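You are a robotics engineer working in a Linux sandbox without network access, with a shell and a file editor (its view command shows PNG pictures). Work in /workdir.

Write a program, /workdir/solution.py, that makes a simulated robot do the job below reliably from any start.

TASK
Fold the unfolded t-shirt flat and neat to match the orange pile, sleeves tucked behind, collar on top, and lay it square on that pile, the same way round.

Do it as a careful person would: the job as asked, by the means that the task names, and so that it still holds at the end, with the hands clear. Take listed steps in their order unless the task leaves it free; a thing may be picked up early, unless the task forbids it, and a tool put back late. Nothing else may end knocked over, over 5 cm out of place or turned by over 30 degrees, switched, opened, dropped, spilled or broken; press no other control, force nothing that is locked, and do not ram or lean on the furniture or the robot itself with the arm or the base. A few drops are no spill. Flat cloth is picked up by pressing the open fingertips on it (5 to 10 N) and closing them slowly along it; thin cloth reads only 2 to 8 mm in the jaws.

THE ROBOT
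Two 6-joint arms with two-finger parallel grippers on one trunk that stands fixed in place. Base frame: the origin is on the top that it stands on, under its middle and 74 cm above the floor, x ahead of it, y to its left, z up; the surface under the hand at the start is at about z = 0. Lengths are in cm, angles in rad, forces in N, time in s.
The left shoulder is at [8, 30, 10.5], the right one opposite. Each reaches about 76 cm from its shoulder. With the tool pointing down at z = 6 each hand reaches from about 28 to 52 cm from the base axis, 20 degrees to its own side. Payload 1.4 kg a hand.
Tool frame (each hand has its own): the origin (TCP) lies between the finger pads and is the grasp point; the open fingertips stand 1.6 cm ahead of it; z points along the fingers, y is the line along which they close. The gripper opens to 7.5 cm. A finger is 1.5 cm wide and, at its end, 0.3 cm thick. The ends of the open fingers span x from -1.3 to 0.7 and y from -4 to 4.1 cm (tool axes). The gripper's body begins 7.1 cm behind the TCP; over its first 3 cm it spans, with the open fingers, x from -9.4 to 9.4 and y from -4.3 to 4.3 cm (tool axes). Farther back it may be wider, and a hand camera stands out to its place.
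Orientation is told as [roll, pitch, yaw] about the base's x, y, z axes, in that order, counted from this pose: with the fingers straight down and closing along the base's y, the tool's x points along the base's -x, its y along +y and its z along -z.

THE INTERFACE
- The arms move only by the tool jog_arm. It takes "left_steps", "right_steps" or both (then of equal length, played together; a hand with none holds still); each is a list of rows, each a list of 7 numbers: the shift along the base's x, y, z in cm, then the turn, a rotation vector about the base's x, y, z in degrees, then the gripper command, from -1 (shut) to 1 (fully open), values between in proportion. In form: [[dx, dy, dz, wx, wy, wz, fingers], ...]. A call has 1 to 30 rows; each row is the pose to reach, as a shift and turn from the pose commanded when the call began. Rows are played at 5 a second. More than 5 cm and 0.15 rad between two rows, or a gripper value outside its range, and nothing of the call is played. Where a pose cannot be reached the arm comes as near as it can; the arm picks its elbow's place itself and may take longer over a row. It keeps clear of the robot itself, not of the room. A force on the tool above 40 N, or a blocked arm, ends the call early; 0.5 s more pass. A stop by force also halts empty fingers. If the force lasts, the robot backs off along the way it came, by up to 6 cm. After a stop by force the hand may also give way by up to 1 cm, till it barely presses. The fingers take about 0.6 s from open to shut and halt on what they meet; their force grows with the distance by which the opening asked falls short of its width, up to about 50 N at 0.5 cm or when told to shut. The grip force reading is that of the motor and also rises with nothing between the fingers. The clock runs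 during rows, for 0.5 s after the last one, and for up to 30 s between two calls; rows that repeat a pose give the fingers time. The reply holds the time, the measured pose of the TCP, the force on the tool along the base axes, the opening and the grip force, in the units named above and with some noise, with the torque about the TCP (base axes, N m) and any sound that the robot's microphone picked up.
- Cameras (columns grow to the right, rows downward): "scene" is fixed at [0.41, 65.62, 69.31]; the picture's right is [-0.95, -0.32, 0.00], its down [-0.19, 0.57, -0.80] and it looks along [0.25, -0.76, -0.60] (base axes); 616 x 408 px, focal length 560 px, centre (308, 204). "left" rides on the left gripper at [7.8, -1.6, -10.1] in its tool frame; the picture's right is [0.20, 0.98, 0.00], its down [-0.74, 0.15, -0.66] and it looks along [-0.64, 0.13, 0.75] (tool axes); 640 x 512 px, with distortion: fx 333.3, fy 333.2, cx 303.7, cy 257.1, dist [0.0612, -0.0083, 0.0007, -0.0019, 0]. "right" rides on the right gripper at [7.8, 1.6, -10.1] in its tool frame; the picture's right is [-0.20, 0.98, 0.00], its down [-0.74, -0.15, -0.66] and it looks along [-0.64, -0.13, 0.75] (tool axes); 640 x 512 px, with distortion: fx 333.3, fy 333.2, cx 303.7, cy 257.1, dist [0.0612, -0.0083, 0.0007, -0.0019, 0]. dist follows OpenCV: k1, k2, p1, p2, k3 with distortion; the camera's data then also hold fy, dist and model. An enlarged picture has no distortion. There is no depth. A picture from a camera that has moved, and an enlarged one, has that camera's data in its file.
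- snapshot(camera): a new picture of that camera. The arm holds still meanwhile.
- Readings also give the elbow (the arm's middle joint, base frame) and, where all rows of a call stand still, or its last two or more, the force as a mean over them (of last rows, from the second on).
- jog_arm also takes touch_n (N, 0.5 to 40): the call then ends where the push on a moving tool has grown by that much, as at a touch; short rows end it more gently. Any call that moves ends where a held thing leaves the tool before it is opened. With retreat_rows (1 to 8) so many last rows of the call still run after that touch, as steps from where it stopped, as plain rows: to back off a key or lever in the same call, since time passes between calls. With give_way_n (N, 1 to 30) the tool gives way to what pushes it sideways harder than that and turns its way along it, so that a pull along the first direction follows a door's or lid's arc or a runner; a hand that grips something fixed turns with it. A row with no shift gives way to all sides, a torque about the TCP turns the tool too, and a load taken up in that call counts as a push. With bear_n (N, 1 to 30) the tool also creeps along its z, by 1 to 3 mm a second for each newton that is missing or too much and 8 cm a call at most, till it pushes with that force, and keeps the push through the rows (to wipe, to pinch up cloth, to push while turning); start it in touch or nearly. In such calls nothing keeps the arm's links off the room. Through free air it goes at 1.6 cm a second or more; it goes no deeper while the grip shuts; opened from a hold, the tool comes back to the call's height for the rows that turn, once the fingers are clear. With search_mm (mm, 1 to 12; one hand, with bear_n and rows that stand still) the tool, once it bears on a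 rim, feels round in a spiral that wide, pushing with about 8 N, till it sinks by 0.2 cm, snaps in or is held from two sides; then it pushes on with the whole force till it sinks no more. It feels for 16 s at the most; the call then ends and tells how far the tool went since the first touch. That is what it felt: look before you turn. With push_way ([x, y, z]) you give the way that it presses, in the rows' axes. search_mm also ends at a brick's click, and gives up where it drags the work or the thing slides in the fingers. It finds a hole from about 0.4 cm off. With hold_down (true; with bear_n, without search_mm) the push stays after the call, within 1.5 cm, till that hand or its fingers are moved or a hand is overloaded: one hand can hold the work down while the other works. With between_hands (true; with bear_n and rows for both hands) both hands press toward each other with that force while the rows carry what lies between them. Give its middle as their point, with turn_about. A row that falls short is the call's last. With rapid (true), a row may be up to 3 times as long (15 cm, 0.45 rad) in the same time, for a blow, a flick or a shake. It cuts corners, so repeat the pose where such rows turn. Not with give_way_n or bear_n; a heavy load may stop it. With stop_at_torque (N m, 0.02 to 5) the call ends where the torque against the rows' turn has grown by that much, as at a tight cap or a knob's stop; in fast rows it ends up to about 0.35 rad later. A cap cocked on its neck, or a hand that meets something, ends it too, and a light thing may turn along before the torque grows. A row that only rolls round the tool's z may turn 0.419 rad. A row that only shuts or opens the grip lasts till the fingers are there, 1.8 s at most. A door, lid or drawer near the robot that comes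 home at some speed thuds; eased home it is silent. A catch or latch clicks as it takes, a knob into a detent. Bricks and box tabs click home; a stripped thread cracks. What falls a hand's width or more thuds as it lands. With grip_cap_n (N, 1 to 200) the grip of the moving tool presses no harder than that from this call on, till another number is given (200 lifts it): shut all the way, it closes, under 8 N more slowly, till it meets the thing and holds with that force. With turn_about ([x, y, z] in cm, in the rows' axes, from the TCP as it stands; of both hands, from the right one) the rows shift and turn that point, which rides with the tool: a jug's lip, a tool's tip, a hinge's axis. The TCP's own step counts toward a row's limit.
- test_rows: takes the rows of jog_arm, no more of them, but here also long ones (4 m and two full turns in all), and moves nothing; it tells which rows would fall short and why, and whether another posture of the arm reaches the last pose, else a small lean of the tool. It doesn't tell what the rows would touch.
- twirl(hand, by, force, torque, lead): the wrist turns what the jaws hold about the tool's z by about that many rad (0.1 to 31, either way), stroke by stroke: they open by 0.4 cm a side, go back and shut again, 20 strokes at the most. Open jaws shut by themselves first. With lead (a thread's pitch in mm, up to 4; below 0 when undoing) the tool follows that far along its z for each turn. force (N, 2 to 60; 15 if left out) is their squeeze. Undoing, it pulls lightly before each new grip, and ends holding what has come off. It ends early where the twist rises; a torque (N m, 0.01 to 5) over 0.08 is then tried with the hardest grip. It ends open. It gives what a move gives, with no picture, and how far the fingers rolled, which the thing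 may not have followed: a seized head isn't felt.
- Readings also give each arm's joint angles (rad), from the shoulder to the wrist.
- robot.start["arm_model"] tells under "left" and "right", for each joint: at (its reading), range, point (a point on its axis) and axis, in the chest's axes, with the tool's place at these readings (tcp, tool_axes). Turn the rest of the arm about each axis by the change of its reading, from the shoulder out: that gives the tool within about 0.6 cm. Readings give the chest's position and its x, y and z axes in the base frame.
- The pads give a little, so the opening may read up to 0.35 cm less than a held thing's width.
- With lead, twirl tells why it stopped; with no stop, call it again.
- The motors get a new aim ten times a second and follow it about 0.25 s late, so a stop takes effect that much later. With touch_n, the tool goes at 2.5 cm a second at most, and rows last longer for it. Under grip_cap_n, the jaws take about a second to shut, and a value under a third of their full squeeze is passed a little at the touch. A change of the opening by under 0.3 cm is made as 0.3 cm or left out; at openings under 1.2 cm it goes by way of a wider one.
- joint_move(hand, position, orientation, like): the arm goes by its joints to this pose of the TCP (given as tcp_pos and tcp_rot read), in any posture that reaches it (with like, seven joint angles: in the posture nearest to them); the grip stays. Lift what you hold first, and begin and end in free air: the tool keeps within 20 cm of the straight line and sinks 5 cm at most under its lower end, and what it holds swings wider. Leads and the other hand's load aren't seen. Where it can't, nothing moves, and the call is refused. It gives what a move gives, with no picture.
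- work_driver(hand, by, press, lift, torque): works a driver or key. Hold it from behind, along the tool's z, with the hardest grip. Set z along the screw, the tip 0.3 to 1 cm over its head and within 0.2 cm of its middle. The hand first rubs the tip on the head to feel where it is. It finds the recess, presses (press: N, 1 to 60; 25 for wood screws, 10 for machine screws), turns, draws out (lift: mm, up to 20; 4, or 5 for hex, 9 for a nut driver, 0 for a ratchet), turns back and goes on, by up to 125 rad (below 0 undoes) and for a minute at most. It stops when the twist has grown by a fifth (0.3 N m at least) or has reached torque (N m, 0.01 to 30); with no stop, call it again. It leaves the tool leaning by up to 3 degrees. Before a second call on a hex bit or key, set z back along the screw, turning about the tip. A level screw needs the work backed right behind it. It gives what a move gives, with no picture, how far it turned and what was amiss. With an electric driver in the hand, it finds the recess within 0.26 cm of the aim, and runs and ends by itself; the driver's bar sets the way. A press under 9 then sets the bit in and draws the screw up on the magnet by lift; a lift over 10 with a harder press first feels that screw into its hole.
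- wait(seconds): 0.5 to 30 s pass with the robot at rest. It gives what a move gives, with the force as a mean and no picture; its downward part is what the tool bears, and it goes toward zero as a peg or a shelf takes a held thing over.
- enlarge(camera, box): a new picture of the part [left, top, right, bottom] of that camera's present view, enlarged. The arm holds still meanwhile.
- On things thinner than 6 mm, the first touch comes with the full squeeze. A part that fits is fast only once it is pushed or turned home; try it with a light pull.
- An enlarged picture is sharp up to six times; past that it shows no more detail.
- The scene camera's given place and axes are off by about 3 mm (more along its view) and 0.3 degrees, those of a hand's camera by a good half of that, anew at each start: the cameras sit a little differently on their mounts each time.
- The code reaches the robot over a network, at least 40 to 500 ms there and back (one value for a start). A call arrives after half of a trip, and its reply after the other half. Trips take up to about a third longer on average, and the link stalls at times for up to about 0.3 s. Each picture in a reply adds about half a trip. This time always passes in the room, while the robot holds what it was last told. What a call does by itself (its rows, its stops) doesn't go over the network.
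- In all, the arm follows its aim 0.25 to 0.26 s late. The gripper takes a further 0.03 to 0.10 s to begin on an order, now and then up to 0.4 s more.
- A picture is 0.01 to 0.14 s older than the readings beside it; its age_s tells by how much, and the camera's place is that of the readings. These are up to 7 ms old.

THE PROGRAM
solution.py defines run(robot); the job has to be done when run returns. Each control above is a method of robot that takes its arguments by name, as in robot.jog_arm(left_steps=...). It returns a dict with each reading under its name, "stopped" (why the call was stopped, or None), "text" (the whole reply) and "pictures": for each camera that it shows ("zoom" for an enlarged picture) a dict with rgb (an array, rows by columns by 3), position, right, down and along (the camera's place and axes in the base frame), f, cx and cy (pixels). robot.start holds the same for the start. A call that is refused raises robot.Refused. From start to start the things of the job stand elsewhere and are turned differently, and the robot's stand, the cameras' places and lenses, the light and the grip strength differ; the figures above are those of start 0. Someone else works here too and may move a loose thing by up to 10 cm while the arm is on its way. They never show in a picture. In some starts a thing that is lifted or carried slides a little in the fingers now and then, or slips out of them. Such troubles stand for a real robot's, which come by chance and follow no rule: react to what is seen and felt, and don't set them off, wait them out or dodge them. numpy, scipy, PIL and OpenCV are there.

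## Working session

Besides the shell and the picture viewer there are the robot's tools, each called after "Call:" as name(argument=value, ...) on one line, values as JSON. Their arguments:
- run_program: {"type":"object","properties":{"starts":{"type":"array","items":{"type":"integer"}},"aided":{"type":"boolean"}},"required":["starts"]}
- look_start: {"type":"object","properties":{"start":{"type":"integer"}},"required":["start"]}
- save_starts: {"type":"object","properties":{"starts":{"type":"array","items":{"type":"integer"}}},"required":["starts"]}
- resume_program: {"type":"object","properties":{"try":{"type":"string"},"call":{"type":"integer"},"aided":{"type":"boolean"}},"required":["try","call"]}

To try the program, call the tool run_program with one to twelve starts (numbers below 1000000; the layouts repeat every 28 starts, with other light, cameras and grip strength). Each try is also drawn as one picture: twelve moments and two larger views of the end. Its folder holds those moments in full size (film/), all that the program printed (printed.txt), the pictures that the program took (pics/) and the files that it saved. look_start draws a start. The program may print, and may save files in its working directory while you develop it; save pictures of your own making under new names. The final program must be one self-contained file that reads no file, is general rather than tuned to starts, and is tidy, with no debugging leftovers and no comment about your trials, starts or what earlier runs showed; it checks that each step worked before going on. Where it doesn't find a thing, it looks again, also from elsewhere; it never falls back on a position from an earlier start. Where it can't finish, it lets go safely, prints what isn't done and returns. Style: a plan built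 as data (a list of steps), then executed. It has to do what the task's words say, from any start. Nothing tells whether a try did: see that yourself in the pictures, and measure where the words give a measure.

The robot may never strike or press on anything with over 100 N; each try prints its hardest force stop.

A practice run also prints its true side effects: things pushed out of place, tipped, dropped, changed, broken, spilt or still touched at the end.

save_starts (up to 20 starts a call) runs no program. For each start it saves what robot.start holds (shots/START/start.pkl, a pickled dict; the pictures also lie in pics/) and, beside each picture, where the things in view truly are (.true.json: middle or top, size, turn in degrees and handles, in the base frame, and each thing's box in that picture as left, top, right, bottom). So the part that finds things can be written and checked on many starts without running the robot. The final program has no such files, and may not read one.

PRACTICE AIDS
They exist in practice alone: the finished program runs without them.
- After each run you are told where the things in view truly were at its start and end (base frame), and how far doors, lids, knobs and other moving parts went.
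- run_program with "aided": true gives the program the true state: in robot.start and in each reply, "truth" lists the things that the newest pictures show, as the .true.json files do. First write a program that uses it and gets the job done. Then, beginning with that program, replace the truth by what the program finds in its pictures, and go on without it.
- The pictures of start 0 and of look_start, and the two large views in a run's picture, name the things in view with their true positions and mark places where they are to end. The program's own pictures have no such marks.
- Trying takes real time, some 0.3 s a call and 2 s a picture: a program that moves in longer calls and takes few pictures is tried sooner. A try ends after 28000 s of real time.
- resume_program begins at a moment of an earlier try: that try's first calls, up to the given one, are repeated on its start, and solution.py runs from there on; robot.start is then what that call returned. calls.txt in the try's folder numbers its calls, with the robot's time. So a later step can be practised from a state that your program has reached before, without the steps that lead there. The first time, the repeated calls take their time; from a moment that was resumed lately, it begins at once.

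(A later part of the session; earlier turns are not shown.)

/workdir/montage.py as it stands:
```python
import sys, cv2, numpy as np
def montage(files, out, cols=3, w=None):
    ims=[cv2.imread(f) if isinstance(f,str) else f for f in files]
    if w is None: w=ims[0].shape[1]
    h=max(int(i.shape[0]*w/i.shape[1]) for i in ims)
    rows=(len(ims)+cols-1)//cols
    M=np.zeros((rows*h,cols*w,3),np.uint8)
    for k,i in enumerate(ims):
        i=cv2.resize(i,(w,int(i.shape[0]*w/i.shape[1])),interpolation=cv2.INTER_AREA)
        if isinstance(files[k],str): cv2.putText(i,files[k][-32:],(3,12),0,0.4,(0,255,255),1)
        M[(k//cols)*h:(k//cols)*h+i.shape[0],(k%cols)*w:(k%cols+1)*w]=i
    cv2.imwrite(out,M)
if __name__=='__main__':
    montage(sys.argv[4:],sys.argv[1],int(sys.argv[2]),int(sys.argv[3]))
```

View /tmp/m.png

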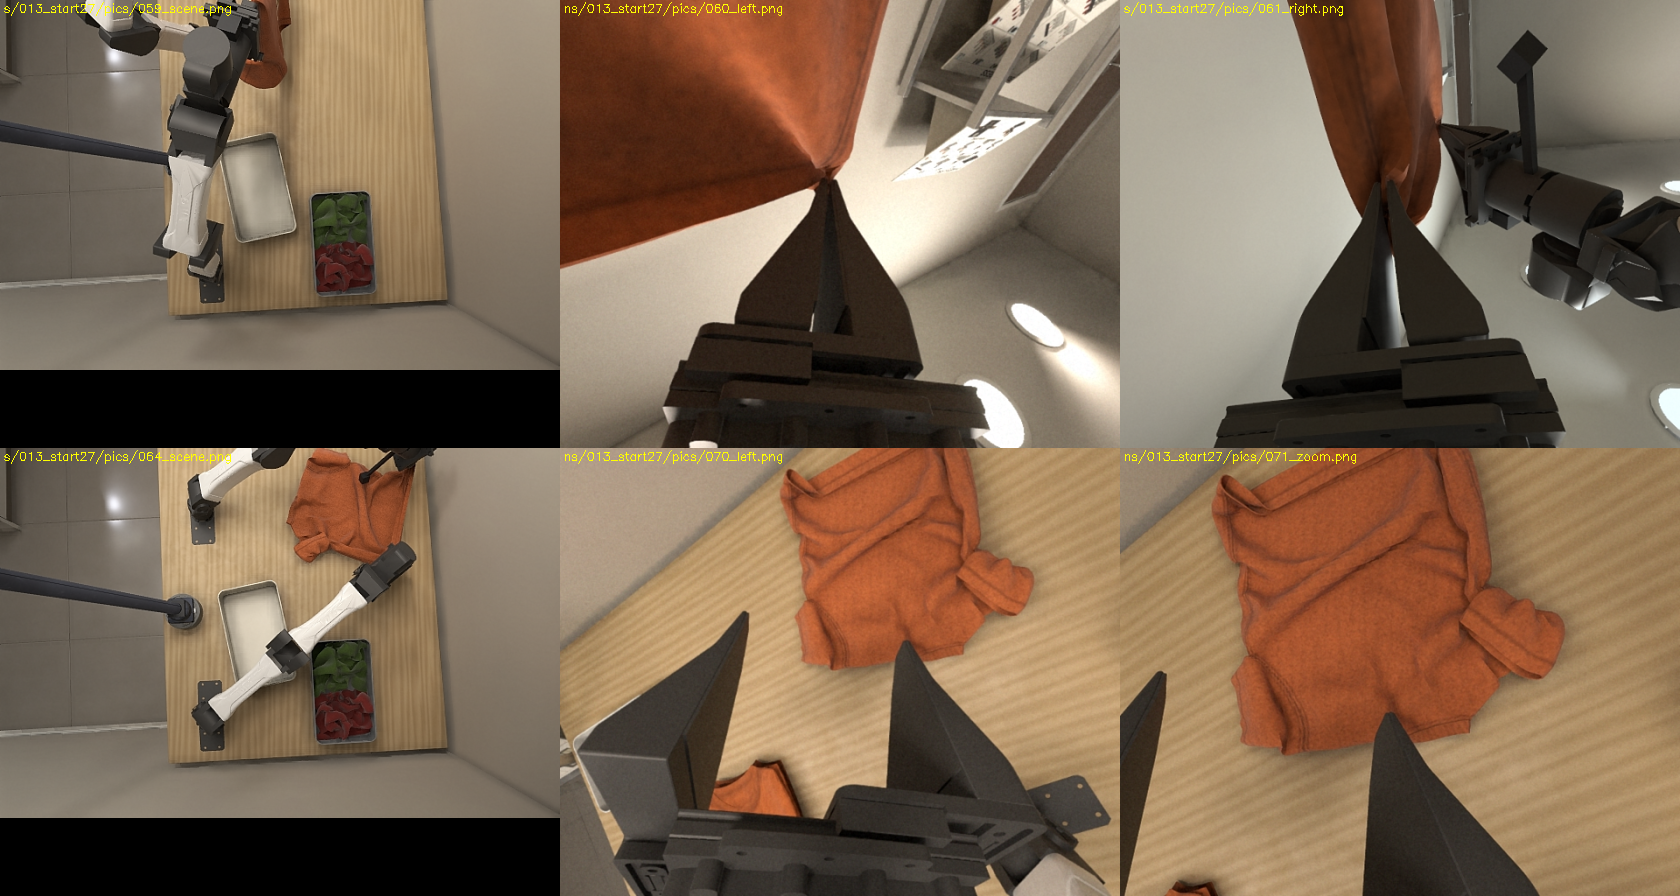

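```bash
cd /workdir && ls && cat dev/base.py && ls runs
```

```text
dev
kin.py
montage.py
pics
runs
shots
solution.py
start0
import numpy as np, time, json, pickle, cv2
from scipy.spatial.transform import Rotation as Rot

def log(*a):
    with open('log.txt','a') as f: print(*a,file=f)
HANDS = ("left", "right")
SIDE = {"left": 1.0, "right": -1.0}
DOWN = np.diag([-1.0, 1.0, -1.0])
UPPER, FORE, CRANK, WRIST = 26.4, 25.22, 0.24, 7.4
TCP_OFF = np.array([4.4, 0.0, 16.63])
Q_LO = np.array([-2.55, -1.53, 0.04, -1.53, -1.53, -2.05])
Q_HI = np.array([2.55, 2.05, 3.05, 1.53, 1.53, 2.05])

def rot(axis, deg):
    return Rot.from_euler(axis, deg, degrees=True).as_matrix()

def tool(yaw=0, lean=0, roll=0, spin=0):
    """heading yaw, fingers leaning outward by lean, sideways by roll, and spun about themselves"""
    return rot("z", yaw) @ rot("y", -lean) @ rot("x", roll) @ rot("z", spin) @ DOWN

def foot(h):
    return np.array([6.0, 30.0 * SIDE[h], 10.5])

def fk(h, q):
    yaw, a, b, c, roll, spin = q
    ang = np.array([a, a + b - CRANK, a + b + c])
    L = np.array([UPPER, FORE, WRIST])
    r, z = 2.0 + L @ np.sin(ang), L @ np.cos(ang)
    R = tool(*np.degrees([yaw, np.pi - ang[2], roll, spin]))
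    return foot(h) + [r * np.cos(yaw), r * np.sin(yaw), z] + R @ TCP_OFF, R

def ik(h, p, R):
    w = np.asarray(p, float) - R @ TCP_OFF - foot(h)
    yaw = np.arctan2(w[1], w[0])
    pitch, roll, spin = Rot.from_matrix(rot("z", -np.degrees(yaw)) @ R @ DOWN).as_euler("YXZ")
    last = np.pi + pitch
    r, z = np.hypot(w[0], w[1]) - 2.0 - WRIST * np.sin(last), w[2] - WRIST * np.cos(last)
    c = (r * r + z * z - UPPER ** 2 - FORE ** 2) / (2 * UPPER * FORE)
    if abs(c) > 1:
        return None
    bend = np.arccos(c)
    a = np.arctan2(r, z) - np.arctan2(FORE * np.sin(bend), UPPER + FORE * c)
    return np.array([yaw, a, bend + CRANK, last - a - bend - CRANK, roll, spin])

def margin(h, p, R):
    q = ik(h, p, R)
    return -9.0 if q is None else float(min((q - Q_LO).min(), (Q_HI - q).min()))

def heading(h, p):
    d = np.asarray(p)[:2] - foot(h)[:2]
    return np.degrees(np.arctan2(d[1], d[0]))

class Arms:
    def __init__(s, robot):
        s.robot = robot
        s.last = robot.start
        s.cmd = {h: s.read(h) for h in HANDS}
        s.grip = {h: 1.0 if s.last[h+'_finger_gap']>6 else -1.0 for h in HANDS}
    def read(s, h):
        return np.array(s.last[h + "_tcp_pos"], float), Rot.from_euler("xyz", s.last[h + "_tcp_rot"]).as_matrix() @ DOWN
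    def go(s, speed=18, turn=38, hold=0, n=None, joint=False, **kw):
        goal = {h: kw.pop(h) for h in HANDS if h in kw}
        fn = {}
        need = 1
        for h, g in goal.items():
            p0, R0 = s.cmd[h]
            if margin(h,g[0],g[1])<0: print('UNREACH',h,g[0],ik(h,g[0],g[1]))
            if joint:
                q0, q1 = ik(h, p0, R0), ik(h, g[0], g[1])
                fn[h] = lambda t, h=h, q0=q0, q1=q1: fk(h, q0 + t * (q1 - q0))
            else:
                w = Rot.from_matrix(g[1] @ R0.T).as_rotvec()
                fn[h] = lambda t, p0=p0, R0=R0, w=w, g=g: (p0 + t * (np.array(g[0]) - p0), Rot.from_rotvec(w * t).as_matrix() @ R0)
            S = [fn[h](t) for t in np.linspace(0, 1, 11)]
            for (a, A), (b, B) in zip(S, S[1:]):
                need = max(need, np.linalg.norm(a - b) / speed * 50, np.degrees(Rot.from_matrix(A @ B.T).magnitude()) / turn * 50)
        n = n or int(np.ceil(need))
        path = {}
        for h, g in goal.items():
            gr = g[2] if len(g) > 2 else s.grip[h]
            ts = list(np.arange(1, n + 1) / n) + [1] * hold
            path[h] = [(*fn[h](t), s.grip[h] + t * (gr - s.grip[h])) for t in ts]
        return s.play(path, **kw)
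    def play(s, path, **kw):
        n = len(next(iter(path.values())))
        for i in range(0, n, 30):
            args = {}
            for h, rows in path.items():
                p0, R0 = s.cmd[h]
                args[h + "_steps"] = [[*map(float, p - p0), *map(float, Rot.from_matrix(R @ R0.T).as_rotvec(degrees=True)), float(np.clip(g,-1,1))] for p, R, g in rows[i:i + 30]]
            t=time.time(); t0=s.last['time']
            s.last = s.robot.jog_arm(**args, **kw)
            for h, rows in path.items():
                p, R, g = rows[i:i + 30][-1]
                s.cmd[h] = (p, R); s.grip[h] = g
                log(f"t={s.last['time']} real {time.time()-t:.1f}/{s.last['time']-t0:.1f}",h,'cmd',np.round(p,1),'at',s.last[h+'_tcp_pos'],'F',s.last[h+'_force'],'gap',s.last[h+'_finger_gap'],s.last[h+'_grip_force'])
            extra=[l for l in s.last['text'].split('\n') if not l.startswith(('left_','right_','time','chest','left joints','right joints'))]
            extra=[l for l in extra if not l.startswith(('hardest','stops so'))]
            if extra: print('   >>',s.last['time'],extra)
            if s.last["stopped"] or 'out of reach' in s.last['text']:
                for h in path: s.cmd[h] = s.read(h)
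                break
        return s.last
    def snap(s,c):
        r=s.robot.snapshot(camera=c)
        for t in r.get('truth',[]):
            if t['name']=='orange t-shirt': log('   shirt',{k:t[k] for k in ('own_corners','neck','lies_open','top_z')})
        return r['pictures'][c]

CAM={'left':(np.array([7.8,-1.6,-10.1]),np.array([[.202,.979,0],[-.738,.152,-.657],[-.643,.133,.754]])),'right':(np.array([7.8,1.6,-10.1]),np.array([[-.202,.979,0],[-.738,-.152,-.657],[-.643,-.133,.754]]))}
def fk_many(h,Q):
    ang=np.stack([Q[:,1],Q[:,1]+Q[:,2]-CRANK,Q[:,1]+Q[:,2]+Q[:,3]],1);L=np.array([UPPER,FORE,WRIST])
    r,z=2+np.sin(ang)@L,np.cos(ang)@L
    R=(Rot.from_euler('z',Q[:,0])*Rot.from_euler('YXZ',np.c_[ang[:,2]-np.pi,Q[:,4],Q[:,5]])).as_matrix()@DOWN
    return foot(h)+np.c_[r*np.cos(Q[:,0]),r*np.sin(Q[:,0]),z]+R@TCP_OFF,R
def view_pose(h,c,rx,ry,vmax=230,sign=1):
    pts=np.array([[c[0]+a*rx,c[1]+b*ry,0] for a,b in ((1,0),(-1,0),(0,1),(0,-1),(.8,.8),(-.8,.8),(.8,-.8),(-.8,-.8))])
    rng=np.random.default_rng(0)
    mean=np.array([np.radians(heading(h,c)),0,1.3,1.4,-.4*sign,1.5*sign]);sd=np.array([.6,.3,.4,.2,.5,.6])
    for it in range(14):
        Q=np.clip(mean+sd*rng.standard_normal((1000,6)),Q_LO+.08,Q_HI-.08)
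        Q[:,1]=np.maximum(Q[:,1],-.35)
        p,R=fk_many(h,Q);C=p+R@CAM[h][0];d=(pts[None]-C[:,None])@R@CAM[h][1].T
        zz=np.maximum(d[...,2],1);u=d[...,0]/zz*333+304;v=d[...,1]/zz*333+257
        out=np.maximum(0,np.maximum(np.maximum(15-u,u-625),np.maximum(15-v,v-vmax))).sum(1)
        f=out*.1+np.hypot(*(C[:,:2]-c[:2]).T)/np.maximum(C[:,2],1)*50+.1*C[:,2]+np.maximum(0,22-p[:,2])*5+np.maximum(0,20-np.hypot(*(p-foot(h))[:,:2].T))*5
        best=Q[np.argsort(f)[:60]];mean=best.mean(0);sd=best.std(0)*1.2+1e-3
    return fk(h,best[0])
def project(p,P):
    d=np.asarray(P,float)-p['position']
    z=d@p['along'];zz=np.maximum(z,1e-3)
    x=d@p['right']/zz;y=d@p['down']/zz
    r2=x*x+y*y
    if 'dist' in p:
        k1,k2,p1,p2,k3=p['dist'];s=1+k1*r2+k2*r2*r2+k3*r2**3
        x,y=x*s+2*p1*x*y+p2*(r2+2*x*x),y*s+p1*(r2+2*y*y)+2*p2*x*y
    uv=np.stack([p['cx']+p['f']*x,p['cy']+p.get('fy',p['f'])*y],-1)
    uv[(z<1)|(r2>3)]=-1e4
    return uv
def zoom(a,h,p,c,rx,ry):
    uv=project(p,[[c[0]+i*rx,c[1]+j*ry,0] for i,j in ((1,0),(-1,0),(0,1),(0,-1),(.8,.8),(-.8,.8),(.8,-.8),(-.8,-.8))])
    lo=np.clip(uv.min(0),0,[600,470]);hi=np.clip(uv.max(0),30,[640,512])
    r=a.robot.enlarge(camera=h,box=[int(lo[0]),int(lo[1]),int(hi[0]),int(hi[1])])
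    return r['pictures']['zoom']
def truth(a,c='scene'):
    r=a.robot.snapshot(camera=c)
    for t in r.get('truth',[]):
        if t['name']=='orange t-shirt':
            log('   shirt',{k:t[k] for k in ('own_corners','neck','lies_open','top_z')});return t
def pinch(a,h,p,R,gap=4.0,force=6):
    g=gap/3.75-1
    tip=R[:,2]*1.6
    a.go(**{h:(np.r_[p[:2],9]-tip,R,g)},joint=True)
    a.go(**{h:(np.r_[p[:2],1.0]-tip,R,g)},speed=10)
    a.snap(h)
    P=a.cmd[h][0]
    a.play({h:[(P,R,g)]*5+[(P,R,-1)]*2},bear_n=force,push_way=[0,0,-1])
    a.cmd[h]=a.read(h)
    a.snap(h)
def aim(h,p,lean=0,spin=0,roll=0,slack=0.06):
    hd=heading(h,p)
    for d in sorted(range(-90,140,3),key=abs):
        R=tool(hd,lean+d,roll,spin)
        if margin(h,p,R)>slack: return np.array(p,float),R
    print('NO AIM',h,p)
002_start1
004_start0
005_start27
006_start27
007_start27
008_start27
009_start27
010_start27
011_start1
011_start17
011_start9
012_start18
012_start2
012_start27
013_start27
```

```bash
cd /workdir && cat dev/view.py && cat dev/calib4.py && sed -n '/^def run/,$p' solution.py
```

```text
import numpy as np, cv2, json
def load(path):
    p=json.load(open(path[:-4]+'.json'))
    for k in ('position','right','down','along'): p[k]=np.array(p[k])
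    p['rgb']=cv2.imread(path)[:,:,::-1].copy()
    return p
def project(p,P):
    d=np.asarray(P,float)-p['position']
    z=d@p['along'];zz=np.maximum(z,1e-3)
    x=d@p['right']/zz;y=d@p['down']/zz
    r2=x*x+y*y
    if 'dist' in p:
        k1,k2,p1,p2,k3=p['dist'];s=1+k1*r2+k2*r2*r2+k3*r2**3
        x,y=x*s+2*p1*x*y+p2*(r2+2*x*x),y*s+p1*(r2+2*y*y)+2*p2*x*y
    uv=np.stack([p['cx']+p['f']*x,p['cy']+p.get('fy',p['f'])*y],-1)
    uv[(z<1)|(r2>3)]=-1e4
    return uv
def ray(p,uv):
    K=np.array([[p['f'],0,p['cx']],[0,p.get('fy',p['f']),p['cy']],[0,0,1]])
    n=cv2.undistortPoints(np.array(uv,float).reshape(-1,1,2),K,np.array(p.get('dist',[0]*5),float)).reshape(-1,2)
    return n[:,:1]*p['right']+n[:,1:]*p['down']+p['along']
def ground(p,uv,z=0):
    r=ray(p,uv);return p['position']+r*((z-p['position'][2])/r[:,2:])
def top(p,x=(-10,70),y=(-50,110),z=0,s=6,grid=True):
    X,Y=np.meshgrid(np.arange(x[1],x[0],-1/s),np.arange(y[1],y[0],-1/s),indexing='ij')
    uv=project(p,np.stack([X,Y,X*0+z],-1)).astype(np.float32)
    im=cv2.remap(p['rgb'],uv[...,0],uv[...,1],cv2.INTER_LINEAR)[:,:,::-1].copy()
    if grid:
        for a in range(int(np.ceil(x[0]/10))*10,int(x[1]),10):
            for b in range(int(np.ceil(y[0]/10))*10,int(y[1]),10):
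                cv2.circle(im,(int((y[1]-b)*s),int((x[1]-a)*s)),1,(255,255,0),-1)
            cv2.putText(im,str(a),(0,int((x[1]-a)*s)),0,.35,(255,255,0))
        for b in range(int(np.ceil(y[0]/10))*10,int(y[1]),10): cv2.putText(im,str(b),(int((y[1]-b)*s),10),0,.35,(255,255,0))
    return im
import sys; sys.path.insert(0,'/workdir/dev'); sys.path.insert(0,'/workdir')
from view import *
from base import *
from scipy.optimize import least_squares
from scipy.ndimage import map_coordinates
S=5.;X0,X1,Y0,Y1=-6,70,-42,80
GX,GY=np.meshgrid(np.arange(X0,X1,1/S),np.arange(Y0,Y1,1/S),indexing='ij')
G=np.stack([GX,GY,GX*0],-1)
def wood(p):
    f=cv2.GaussianBlur(p['rgb'],(0,0),1).astype(np.float32)+2
    a=np.log(f[...,0]/f[...,1]);b=np.log(f[...,1]/f[...,2])
    m=(a>.12)&(a<.4)&(b>.25)&(b<.75)&(f[...,0]>80)
    return cv2.erode(m.astype(np.uint8),np.ones((7,7)),borderValue=0)
def band(p):
    uv=project(p,G).astype(np.float32)
    g=cv2.remap(np.log(p['rgb'].astype(np.float32).mean(2)+5),uv[...,0],uv[...,1],cv2.INTER_LINEAR)
    m=cv2.remap(wood(p),uv[...,0],uv[...,1],cv2.INTER_NEAREST).astype(np.float32)
    B=lambda s:cv2.GaussianBlur(g*m,(0,0),s)/(cv2.GaussianBlur(m,(0,0),s)+1e-6)
    m2=cv2.erode(m,np.ones((7,7)))
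    return np.clip(B(1.1)-B(4.5),-.06,.06)*m2,m2
def fit(e,ref,refm):
    p=e['pic'];h=e['hand'];tcp=np.array(e['last'][h+'_tcp_pos'])
    b,m=band(p)
    m=m*(np.linalg.norm(G-p['position'],axis=2)<3.2*p['position'][2])
    i,j=np.nonzero(m)
    if len(i)<3000: return None
    k=np.random.default_rng(0).choice(len(i),6000)
    v=b[i[k],j[k]];d=G[i[k],j[k]]-p['position']
    def pts(x,n):
        R=Rot.from_rotvec(x[:3],degrees=True).as_matrix()
        C=tcp+R@(p['position']-tcp)+x[3:];r=d[:n]@R.T
        P=C-r*(C[2]/np.minimum(r[:,2:],-1))
        return (P[:,0]-X0)*S,(P[:,1]-Y0)*S
    def score(x,n=1500):
        a,c=pts(x,n);a=np.clip(a+.5,0,ref.shape[0]-1).astype(int);c=np.clip(c+.5,0,ref.shape[1]-1).astype(int)
        r=ref[a,c];return r@v[:n]/np.sqrt((r@r+1e-9)*(v[:n]@v[:n]))
    rng=np.random.default_rng(1)
    X=np.c_[rng.uniform(-7,7,(6000,3)),rng.normal(0,.4,(6000,3))]
    sc=np.array([score(x) for x in X]);out=[]
    def res(x):
        a,c=pts(x,6000);r=map_coordinates(ref,[a,c],order=1);w=map_coordinates(refm,[a,c],order=1)
        return np.r_[(r-v*w)/.02,x[3:]*.5]
    for x in X[np.argsort(-sc)[:12]]:
        r=least_squares(res,x,diff_step=None,max_nfev=25,x_scale=1.)
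        out.append((score(r.x,6000),r))
    out.sort(key=lambda t:-t[0]);r=out[0][1]
    sd=np.sqrt(np.diag(np.linalg.inv(r.jac.T@r.jac)))*2
    return out[0][0],r.x,sd
if __name__=='__main__':
    L=pickle.load(open(sys.argv[1]+'/log.pkl','rb'))
    B=[band(e['pic']) for e in L[:5]]
    w=sum(m for b,m in B);ref=sum(b for b,m in B)/np.maximum(w,1);refm=(w>0).astype(np.float32)
    OUT=[]
    for e in L[5:]:
        r=fit(e,ref,refm);h=e['hand']
        R=Rot.from_euler('xyz',e['last'][h+'_tcp_rot']).as_matrix()@DOWN
        q=ik(h,e['last'][h+'_tcp_pos'],R)
        if r is None: continue
        OUT.append((h,q,R,r))
        print(h[0],q.round(2),f'{r[0]:.2f}','rot',r[1][:3].round(1),'tool',(R.T@r[1][:3]).round(1),'tr',r[1][3:].round(1),'sd',r[2].round(1),flush=True)
    pickle.dump(OUT,open(sys.argv[1]+'/fit.pkl','wb'))
def run(robot):
    a=Arms(robot)
    L='left';Rr='right'
    a.go(**hem((26,33),47,-12,lean=80),hold=3)
    truth(a);a.snap(L);a.snap(Rr)
    P0=np.array([26,33.]);P1=np.array([63,24.])
    path={L:[],Rr:[]}
    for t in np.linspace(0,1,23)[1:]:
        z=47+(5-47)*t
        g=hem(P0+(P1-P0)*t,z,-14,lean=75-35*t)
        for h in HANDS: path[h].append((*g[h],-1))
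    a.play(path)
    truth(a)
    a.go(left=(*a.cmd[L],1),right=(*a.cmd[Rr],1),n=1)
    a.go(left=aim(L,a.cmd[L][0]+[0,0,14],50),right=aim(Rr,a.cmd[Rr][0]+[0,0,14],60))
    c=np.array([42,28.])
    a.go(right=([38,-20,25],tool(20,40)),joint=True)
    a.go(left=view_pose(L,c,26,26,vmax=220),joint=True,hold=2)
    p=a.snap(L);zoom(a,L,p,c,26,26)
```

View /workdir/start0/pics/000_scene.png

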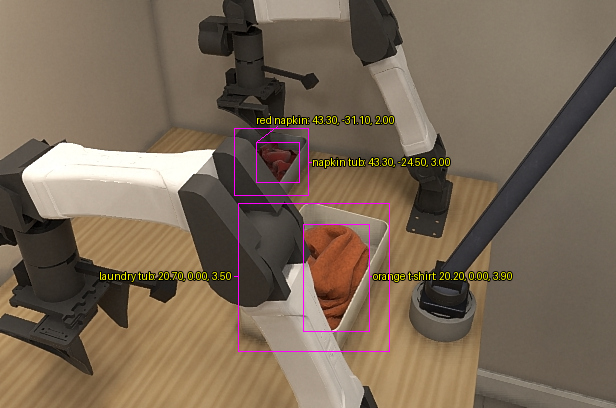

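```bash
cd /workdir && ls runs/013_start27 runs/013_start27/pics runs/013_start27/film && cat runs/013_start27/log.txt | cut -c1-220 && cat shots/27/pics/*scene*.true.json | head -80
```

```text
runs/013_start27:
calls.txt
film
film.png
log.txt
pics
printed.txt
solution.py

runs/013_start27/film:
00_53s.png
01_59s.png
02_59s.png
03_65s.png
04_67s.png
05_67s.png
06_73s.png
07_73s.png
08_73s.png
09_78s.png
10_78s.png
11_83s.png

runs/013_start27/pics:
059_scene.json
059_scene.png
060_left.json
060_left.png
061_right.json
061_right.png
064_scene.json
064_scene.png
070_left.json
070_left.png
071_zoom.json
071_zoom.png
t=67.2 real 8.0/2.6 left cmd [29.  46.9 47. ] at [29.01, 46.79, 47.03] F [-0.6, -1.1, -2.5] gap 0.18 49.4
t=67.2 real 8.0/2.6 right cmd [23.  19.1 47. ] at [23.29, 19.02, 46.89] F [-1.1, -1.5, -3.9] gap 0.32 50.3
   shirt {'own_corners': [[29.2, 48.1, 48.9], [23.2, 18.2, 46.2], [19.3, 19.0, 14.2], [29.2, 50.8, 13.9]], 'neck': [28.5, 31.0, 7.3], 'lies_open': 0.16, 'top_z': 50.4}
   shirt {'own_corners': [[29.2, 48.1, 48.9], [23.2, 18.2, 46.2], [19.6, 19.0, 14.1], [29.4, 50.4, 13.7]], 'neck': [29.0, 31.0, 7.3], 'lies_open': 0.16, 'top_z': 50.4}
   shirt {'own_corners': [[29.2, 48.1, 48.9], [23.2, 18.2, 46.2], [19.5, 19.2, 14.1], [29.4, 50.2, 13.7]], 'neck': [29.0, 31.0, 7.3], 'lies_open': 0.16, 'top_z': 50.4}
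t=72.7 real 17.6/5.5 left cmd [66.4 37.8  5. ] at [66.3, 37.81, 5.02] F [-10.9, -1.7, -2.6] gap 0.18 50.2
t=72.7 real 17.6/5.5 right cmd [59.6 10.2  5. ] at [60.1, 10.68, 5.95] F [-7.0, -5.0, 2.2] gap 0.32 49.9
   shirt {'own_corners': [[67.3, 37.9, 4.6], [58.6, 9.3, 3.2], [32.7, 15.9, 1.7], [41.3, 47.0, 0.7]], 'neck': [32.0, 29.6, 0.2], 'lies_open': 0.64, 'top_z': 6.0}
t=74.0 real 4.3/1.3 left cmd [66.4 37.8  5. ] at [66.45, 37.92, 5.09] F [-10.1, -1.7, -2.2] gap 7.49 0.0
t=74.0 real 4.3/1.3 right cmd [59.6 10.2  5. ] at [59.49, 9.7, 3.3] F [-0.5, -0.8, -4.9] gap 7.49 0.1
t=75.5 real 4.2/1.5 left cmd [66.4 37.8 19. ] at [66.21, 37.88, 18.6] F [8.6, 1.4, 2.4] gap 7.49 0.1
t=75.5 real 4.2/1.5 right cmd [59.6 10.2 19. ] at [59.79, 10.15, 18.79] F [7.4, 4.4, 1.9] gap 7.49 0.0
t=78.4 real 2.5/2.9 right cmd [ 38. -20.  25.] at [38.16, -19.94, 24.93] F [3.1, 1.3, 3.2] gap 7.49 0.0
t=83.0 real 2.4/4.6 left cmd [35.9 33.  34.8] at [36.06, 33.18, 34.8] F [0.9, -0.7, -3.4] gap 7.49 0.1
   shirt {'own_corners': [[66.2, 34.5, 5.1], [60.2, 9.3, 3.5], [32.6, 15.8, 1.4], [41.3, 47.0, 0.7]], 'neck': [32.0, 29.6, 0.2], 'lies_open': 0.65, 'top_z': 5.5}
{"time_s": 0.0, "things": [{"name": "orange t-shirt", "centre": [20.2, -8.1, 3.9], "corners": [[13.6, 1.2, 0.8], [16.1, -14.9, 5.0], [27.3, -15.3, 1.8], [22.1, 1.7, 0.9]], "top_z": 11.5, "own_corners": [[21.4, -2.8, 0.5], [22.0, -9.3, 0.6], [23.6, -16.1, 0.5], [15.0, -2.1, 0.5]], "lies_open": 0.17, "neck": [21.6, -13.5, 4.5], "box": [249, 171, 317, 247]}, {"name": "red napkin", "centre": [43.3, -31.1, 2.0], "corners": [[35.8, -24.8, 1.0], [36.0, -38.1, 2.3], [51.3, -37.0, 0.7], [51.2, -24.7, 0.5]], "top_z": 5.6, "own_corners": [[35.5, -36.4, 2.3], [51.3, -37.0, 0.7], [51.2, -24.7, 0.5], [35.8, -24.8, 1.0]], "lies_open": 0.24, "box": [346, 265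, 398, 307]}, {"name": "napkin tub", "centre": [43.3, -24.5, 3.0], "size": [28.0, 16.6, 6.0], "yaw": -90.0, "tilt": 0, "foot_top_z": [0.0, 6.0], "box": [339, 210, 411, 308]}, {"name": "green napkin", "centre": [43.4, -17.8, 2.0], "corners": [[35.4, -12.8, 0.5], [36.3, -26.6, 0.6], [50.9, -25.8, 0.6], [51.2, -11.7, 2.5]], "top_z": 5.3, "own_corners": [[36.3, -26.6, 0.6], [50.9, -25.8, 0.6], [51.2, -12.2, 0.7], [35.4, -12.8, 0.5]], "lies_open": 0.27, "box": [343, 212, 404, 275]}, {"name": "laundry tub", "centre": [20.6, -8.0, 3.5], "size": [28.0, 16.6, 7.0], "yaw": -81.0, "tilt": 0, "foot_top_z": [0.0, 7.0], "box": [239, 146, 326, 268]}]}
```

```bash
cd /workdir && python3 montage.py /tmp/m.png 3 620 runs/013_start27/pics/059_scene.png runs/013_start27/pics/060_left.png runs/013_start27/pics/061_right.png runs/013_start27/pics/064_scene.png runs/013_start27/pics/070_left.png runs/013_start27/pics/071_zoom.png; cat runs/010_start27/calls.txt | tail -30 | cut -c1-150; cat runs/010_start27/solution.py | sed -n '/^def aim/,$p'
```

```text
29 49.4 s snapshot
30 52.4 s jog_arm
31 52.4 s snapshot
32 52.5 s snapshot
33 53.4 s jog_arm
34 53.5 s snapshot
35 56.5 s jog_arm
36 56.5 s snapshot
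37 58.5 s jog_arm
38 58.6 s snapshot
39 58.7 s snapshot
40 59.9 s jog_arm
41 59.9 s snapshot
42 61.7 s jog_arm
43 61.8 s snapshot
44 64.6 s jog_arm
45 64.6 s snapshot
46 66.4 s jog_arm
47 67.8 s jog_arm
48 67.9 s snapshot
49 70.3 s jog_arm
50 70.3 s snapshot
51 72.2 s jog_arm
52 72.2 s snapshot
53 73.4 s jog_arm
54 74.8 s jog_arm
55 78.1 s jog_arm
56 81.8 s jog_arm
57 81.8 s snapshot
58 82.0 s enlarge
def aim(h,p,lean=0,spin=0,roll=0,slack=0.06):
    hd=heading(h,p)
    for d in sorted(range(-90,140,3),key=abs):
        R=tool(hd,lean+d,roll,spin)
        if margin(h,p,R)>slack: return np.array(p,float),R
    print('NO AIM',h,p)

def run(robot):
    a=Arms(robot)
    L='left';Rr='right'
    a.go(right=([24,-17,30],tool(36,50)),left=aim(L,[43,14,54],90),joint=True,hold=10)
    t=truth(a)
    B=np.array(t['own_corners'][1])+[0,0,0.5]
    R=tool(heading(Rr,B),70)
    a.go(right=(B-R[:,2]*8,R),joint=True)
    t=truth(a);a.snap(Rr)
    B=np.array(t['own_corners'][1])+[0,0,0.5]
    a.go(right=(B+R[:,2]*0.5,R))
    a.snap(Rr)
    a.go(right=(B+R[:,2]*0.5,R,-1),n=1)
    a.snap(Rr)
    a.go(left=aim(L,[40,32,46],80),right=aim(Rr,[42,4,46],80),hold=5)
    truth(a)
    a.go(left=aim(L,[58,32,30],60),right=aim(Rr,[58,4,30],60),speed=24)
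    a.go(left=aim(L,[54,32,20],50),right=aim(Rr,[54,4,20],50),speed=24)
    truth(a)
    a.go(left=aim(L,[34,32,5],30),right=aim(Rr,[34,4,5],30),speed=15)
    truth(a)
    a.go(left=aim(L,[20,44,4],20),right=aim(Rr,[22,16,4],30),speed=15)
    truth(a)
    a.go(left=(*a.cmd[L],1),right=(*a.cmd[Rr],1),n=1)
    a.go(left=aim(L,[20,44,16],20),right=aim(Rr,[22,16,16],30))
    c=np.array([40,22.])
    a.go(right=([32,-20,25],tool(20,40)),joint=True)
    a.go(left=view_pose(L,c,24,26,vmax=220),joint=True,hold=2)
    p=a.snap(L);zoom(a,L,p,c,24,26)
```

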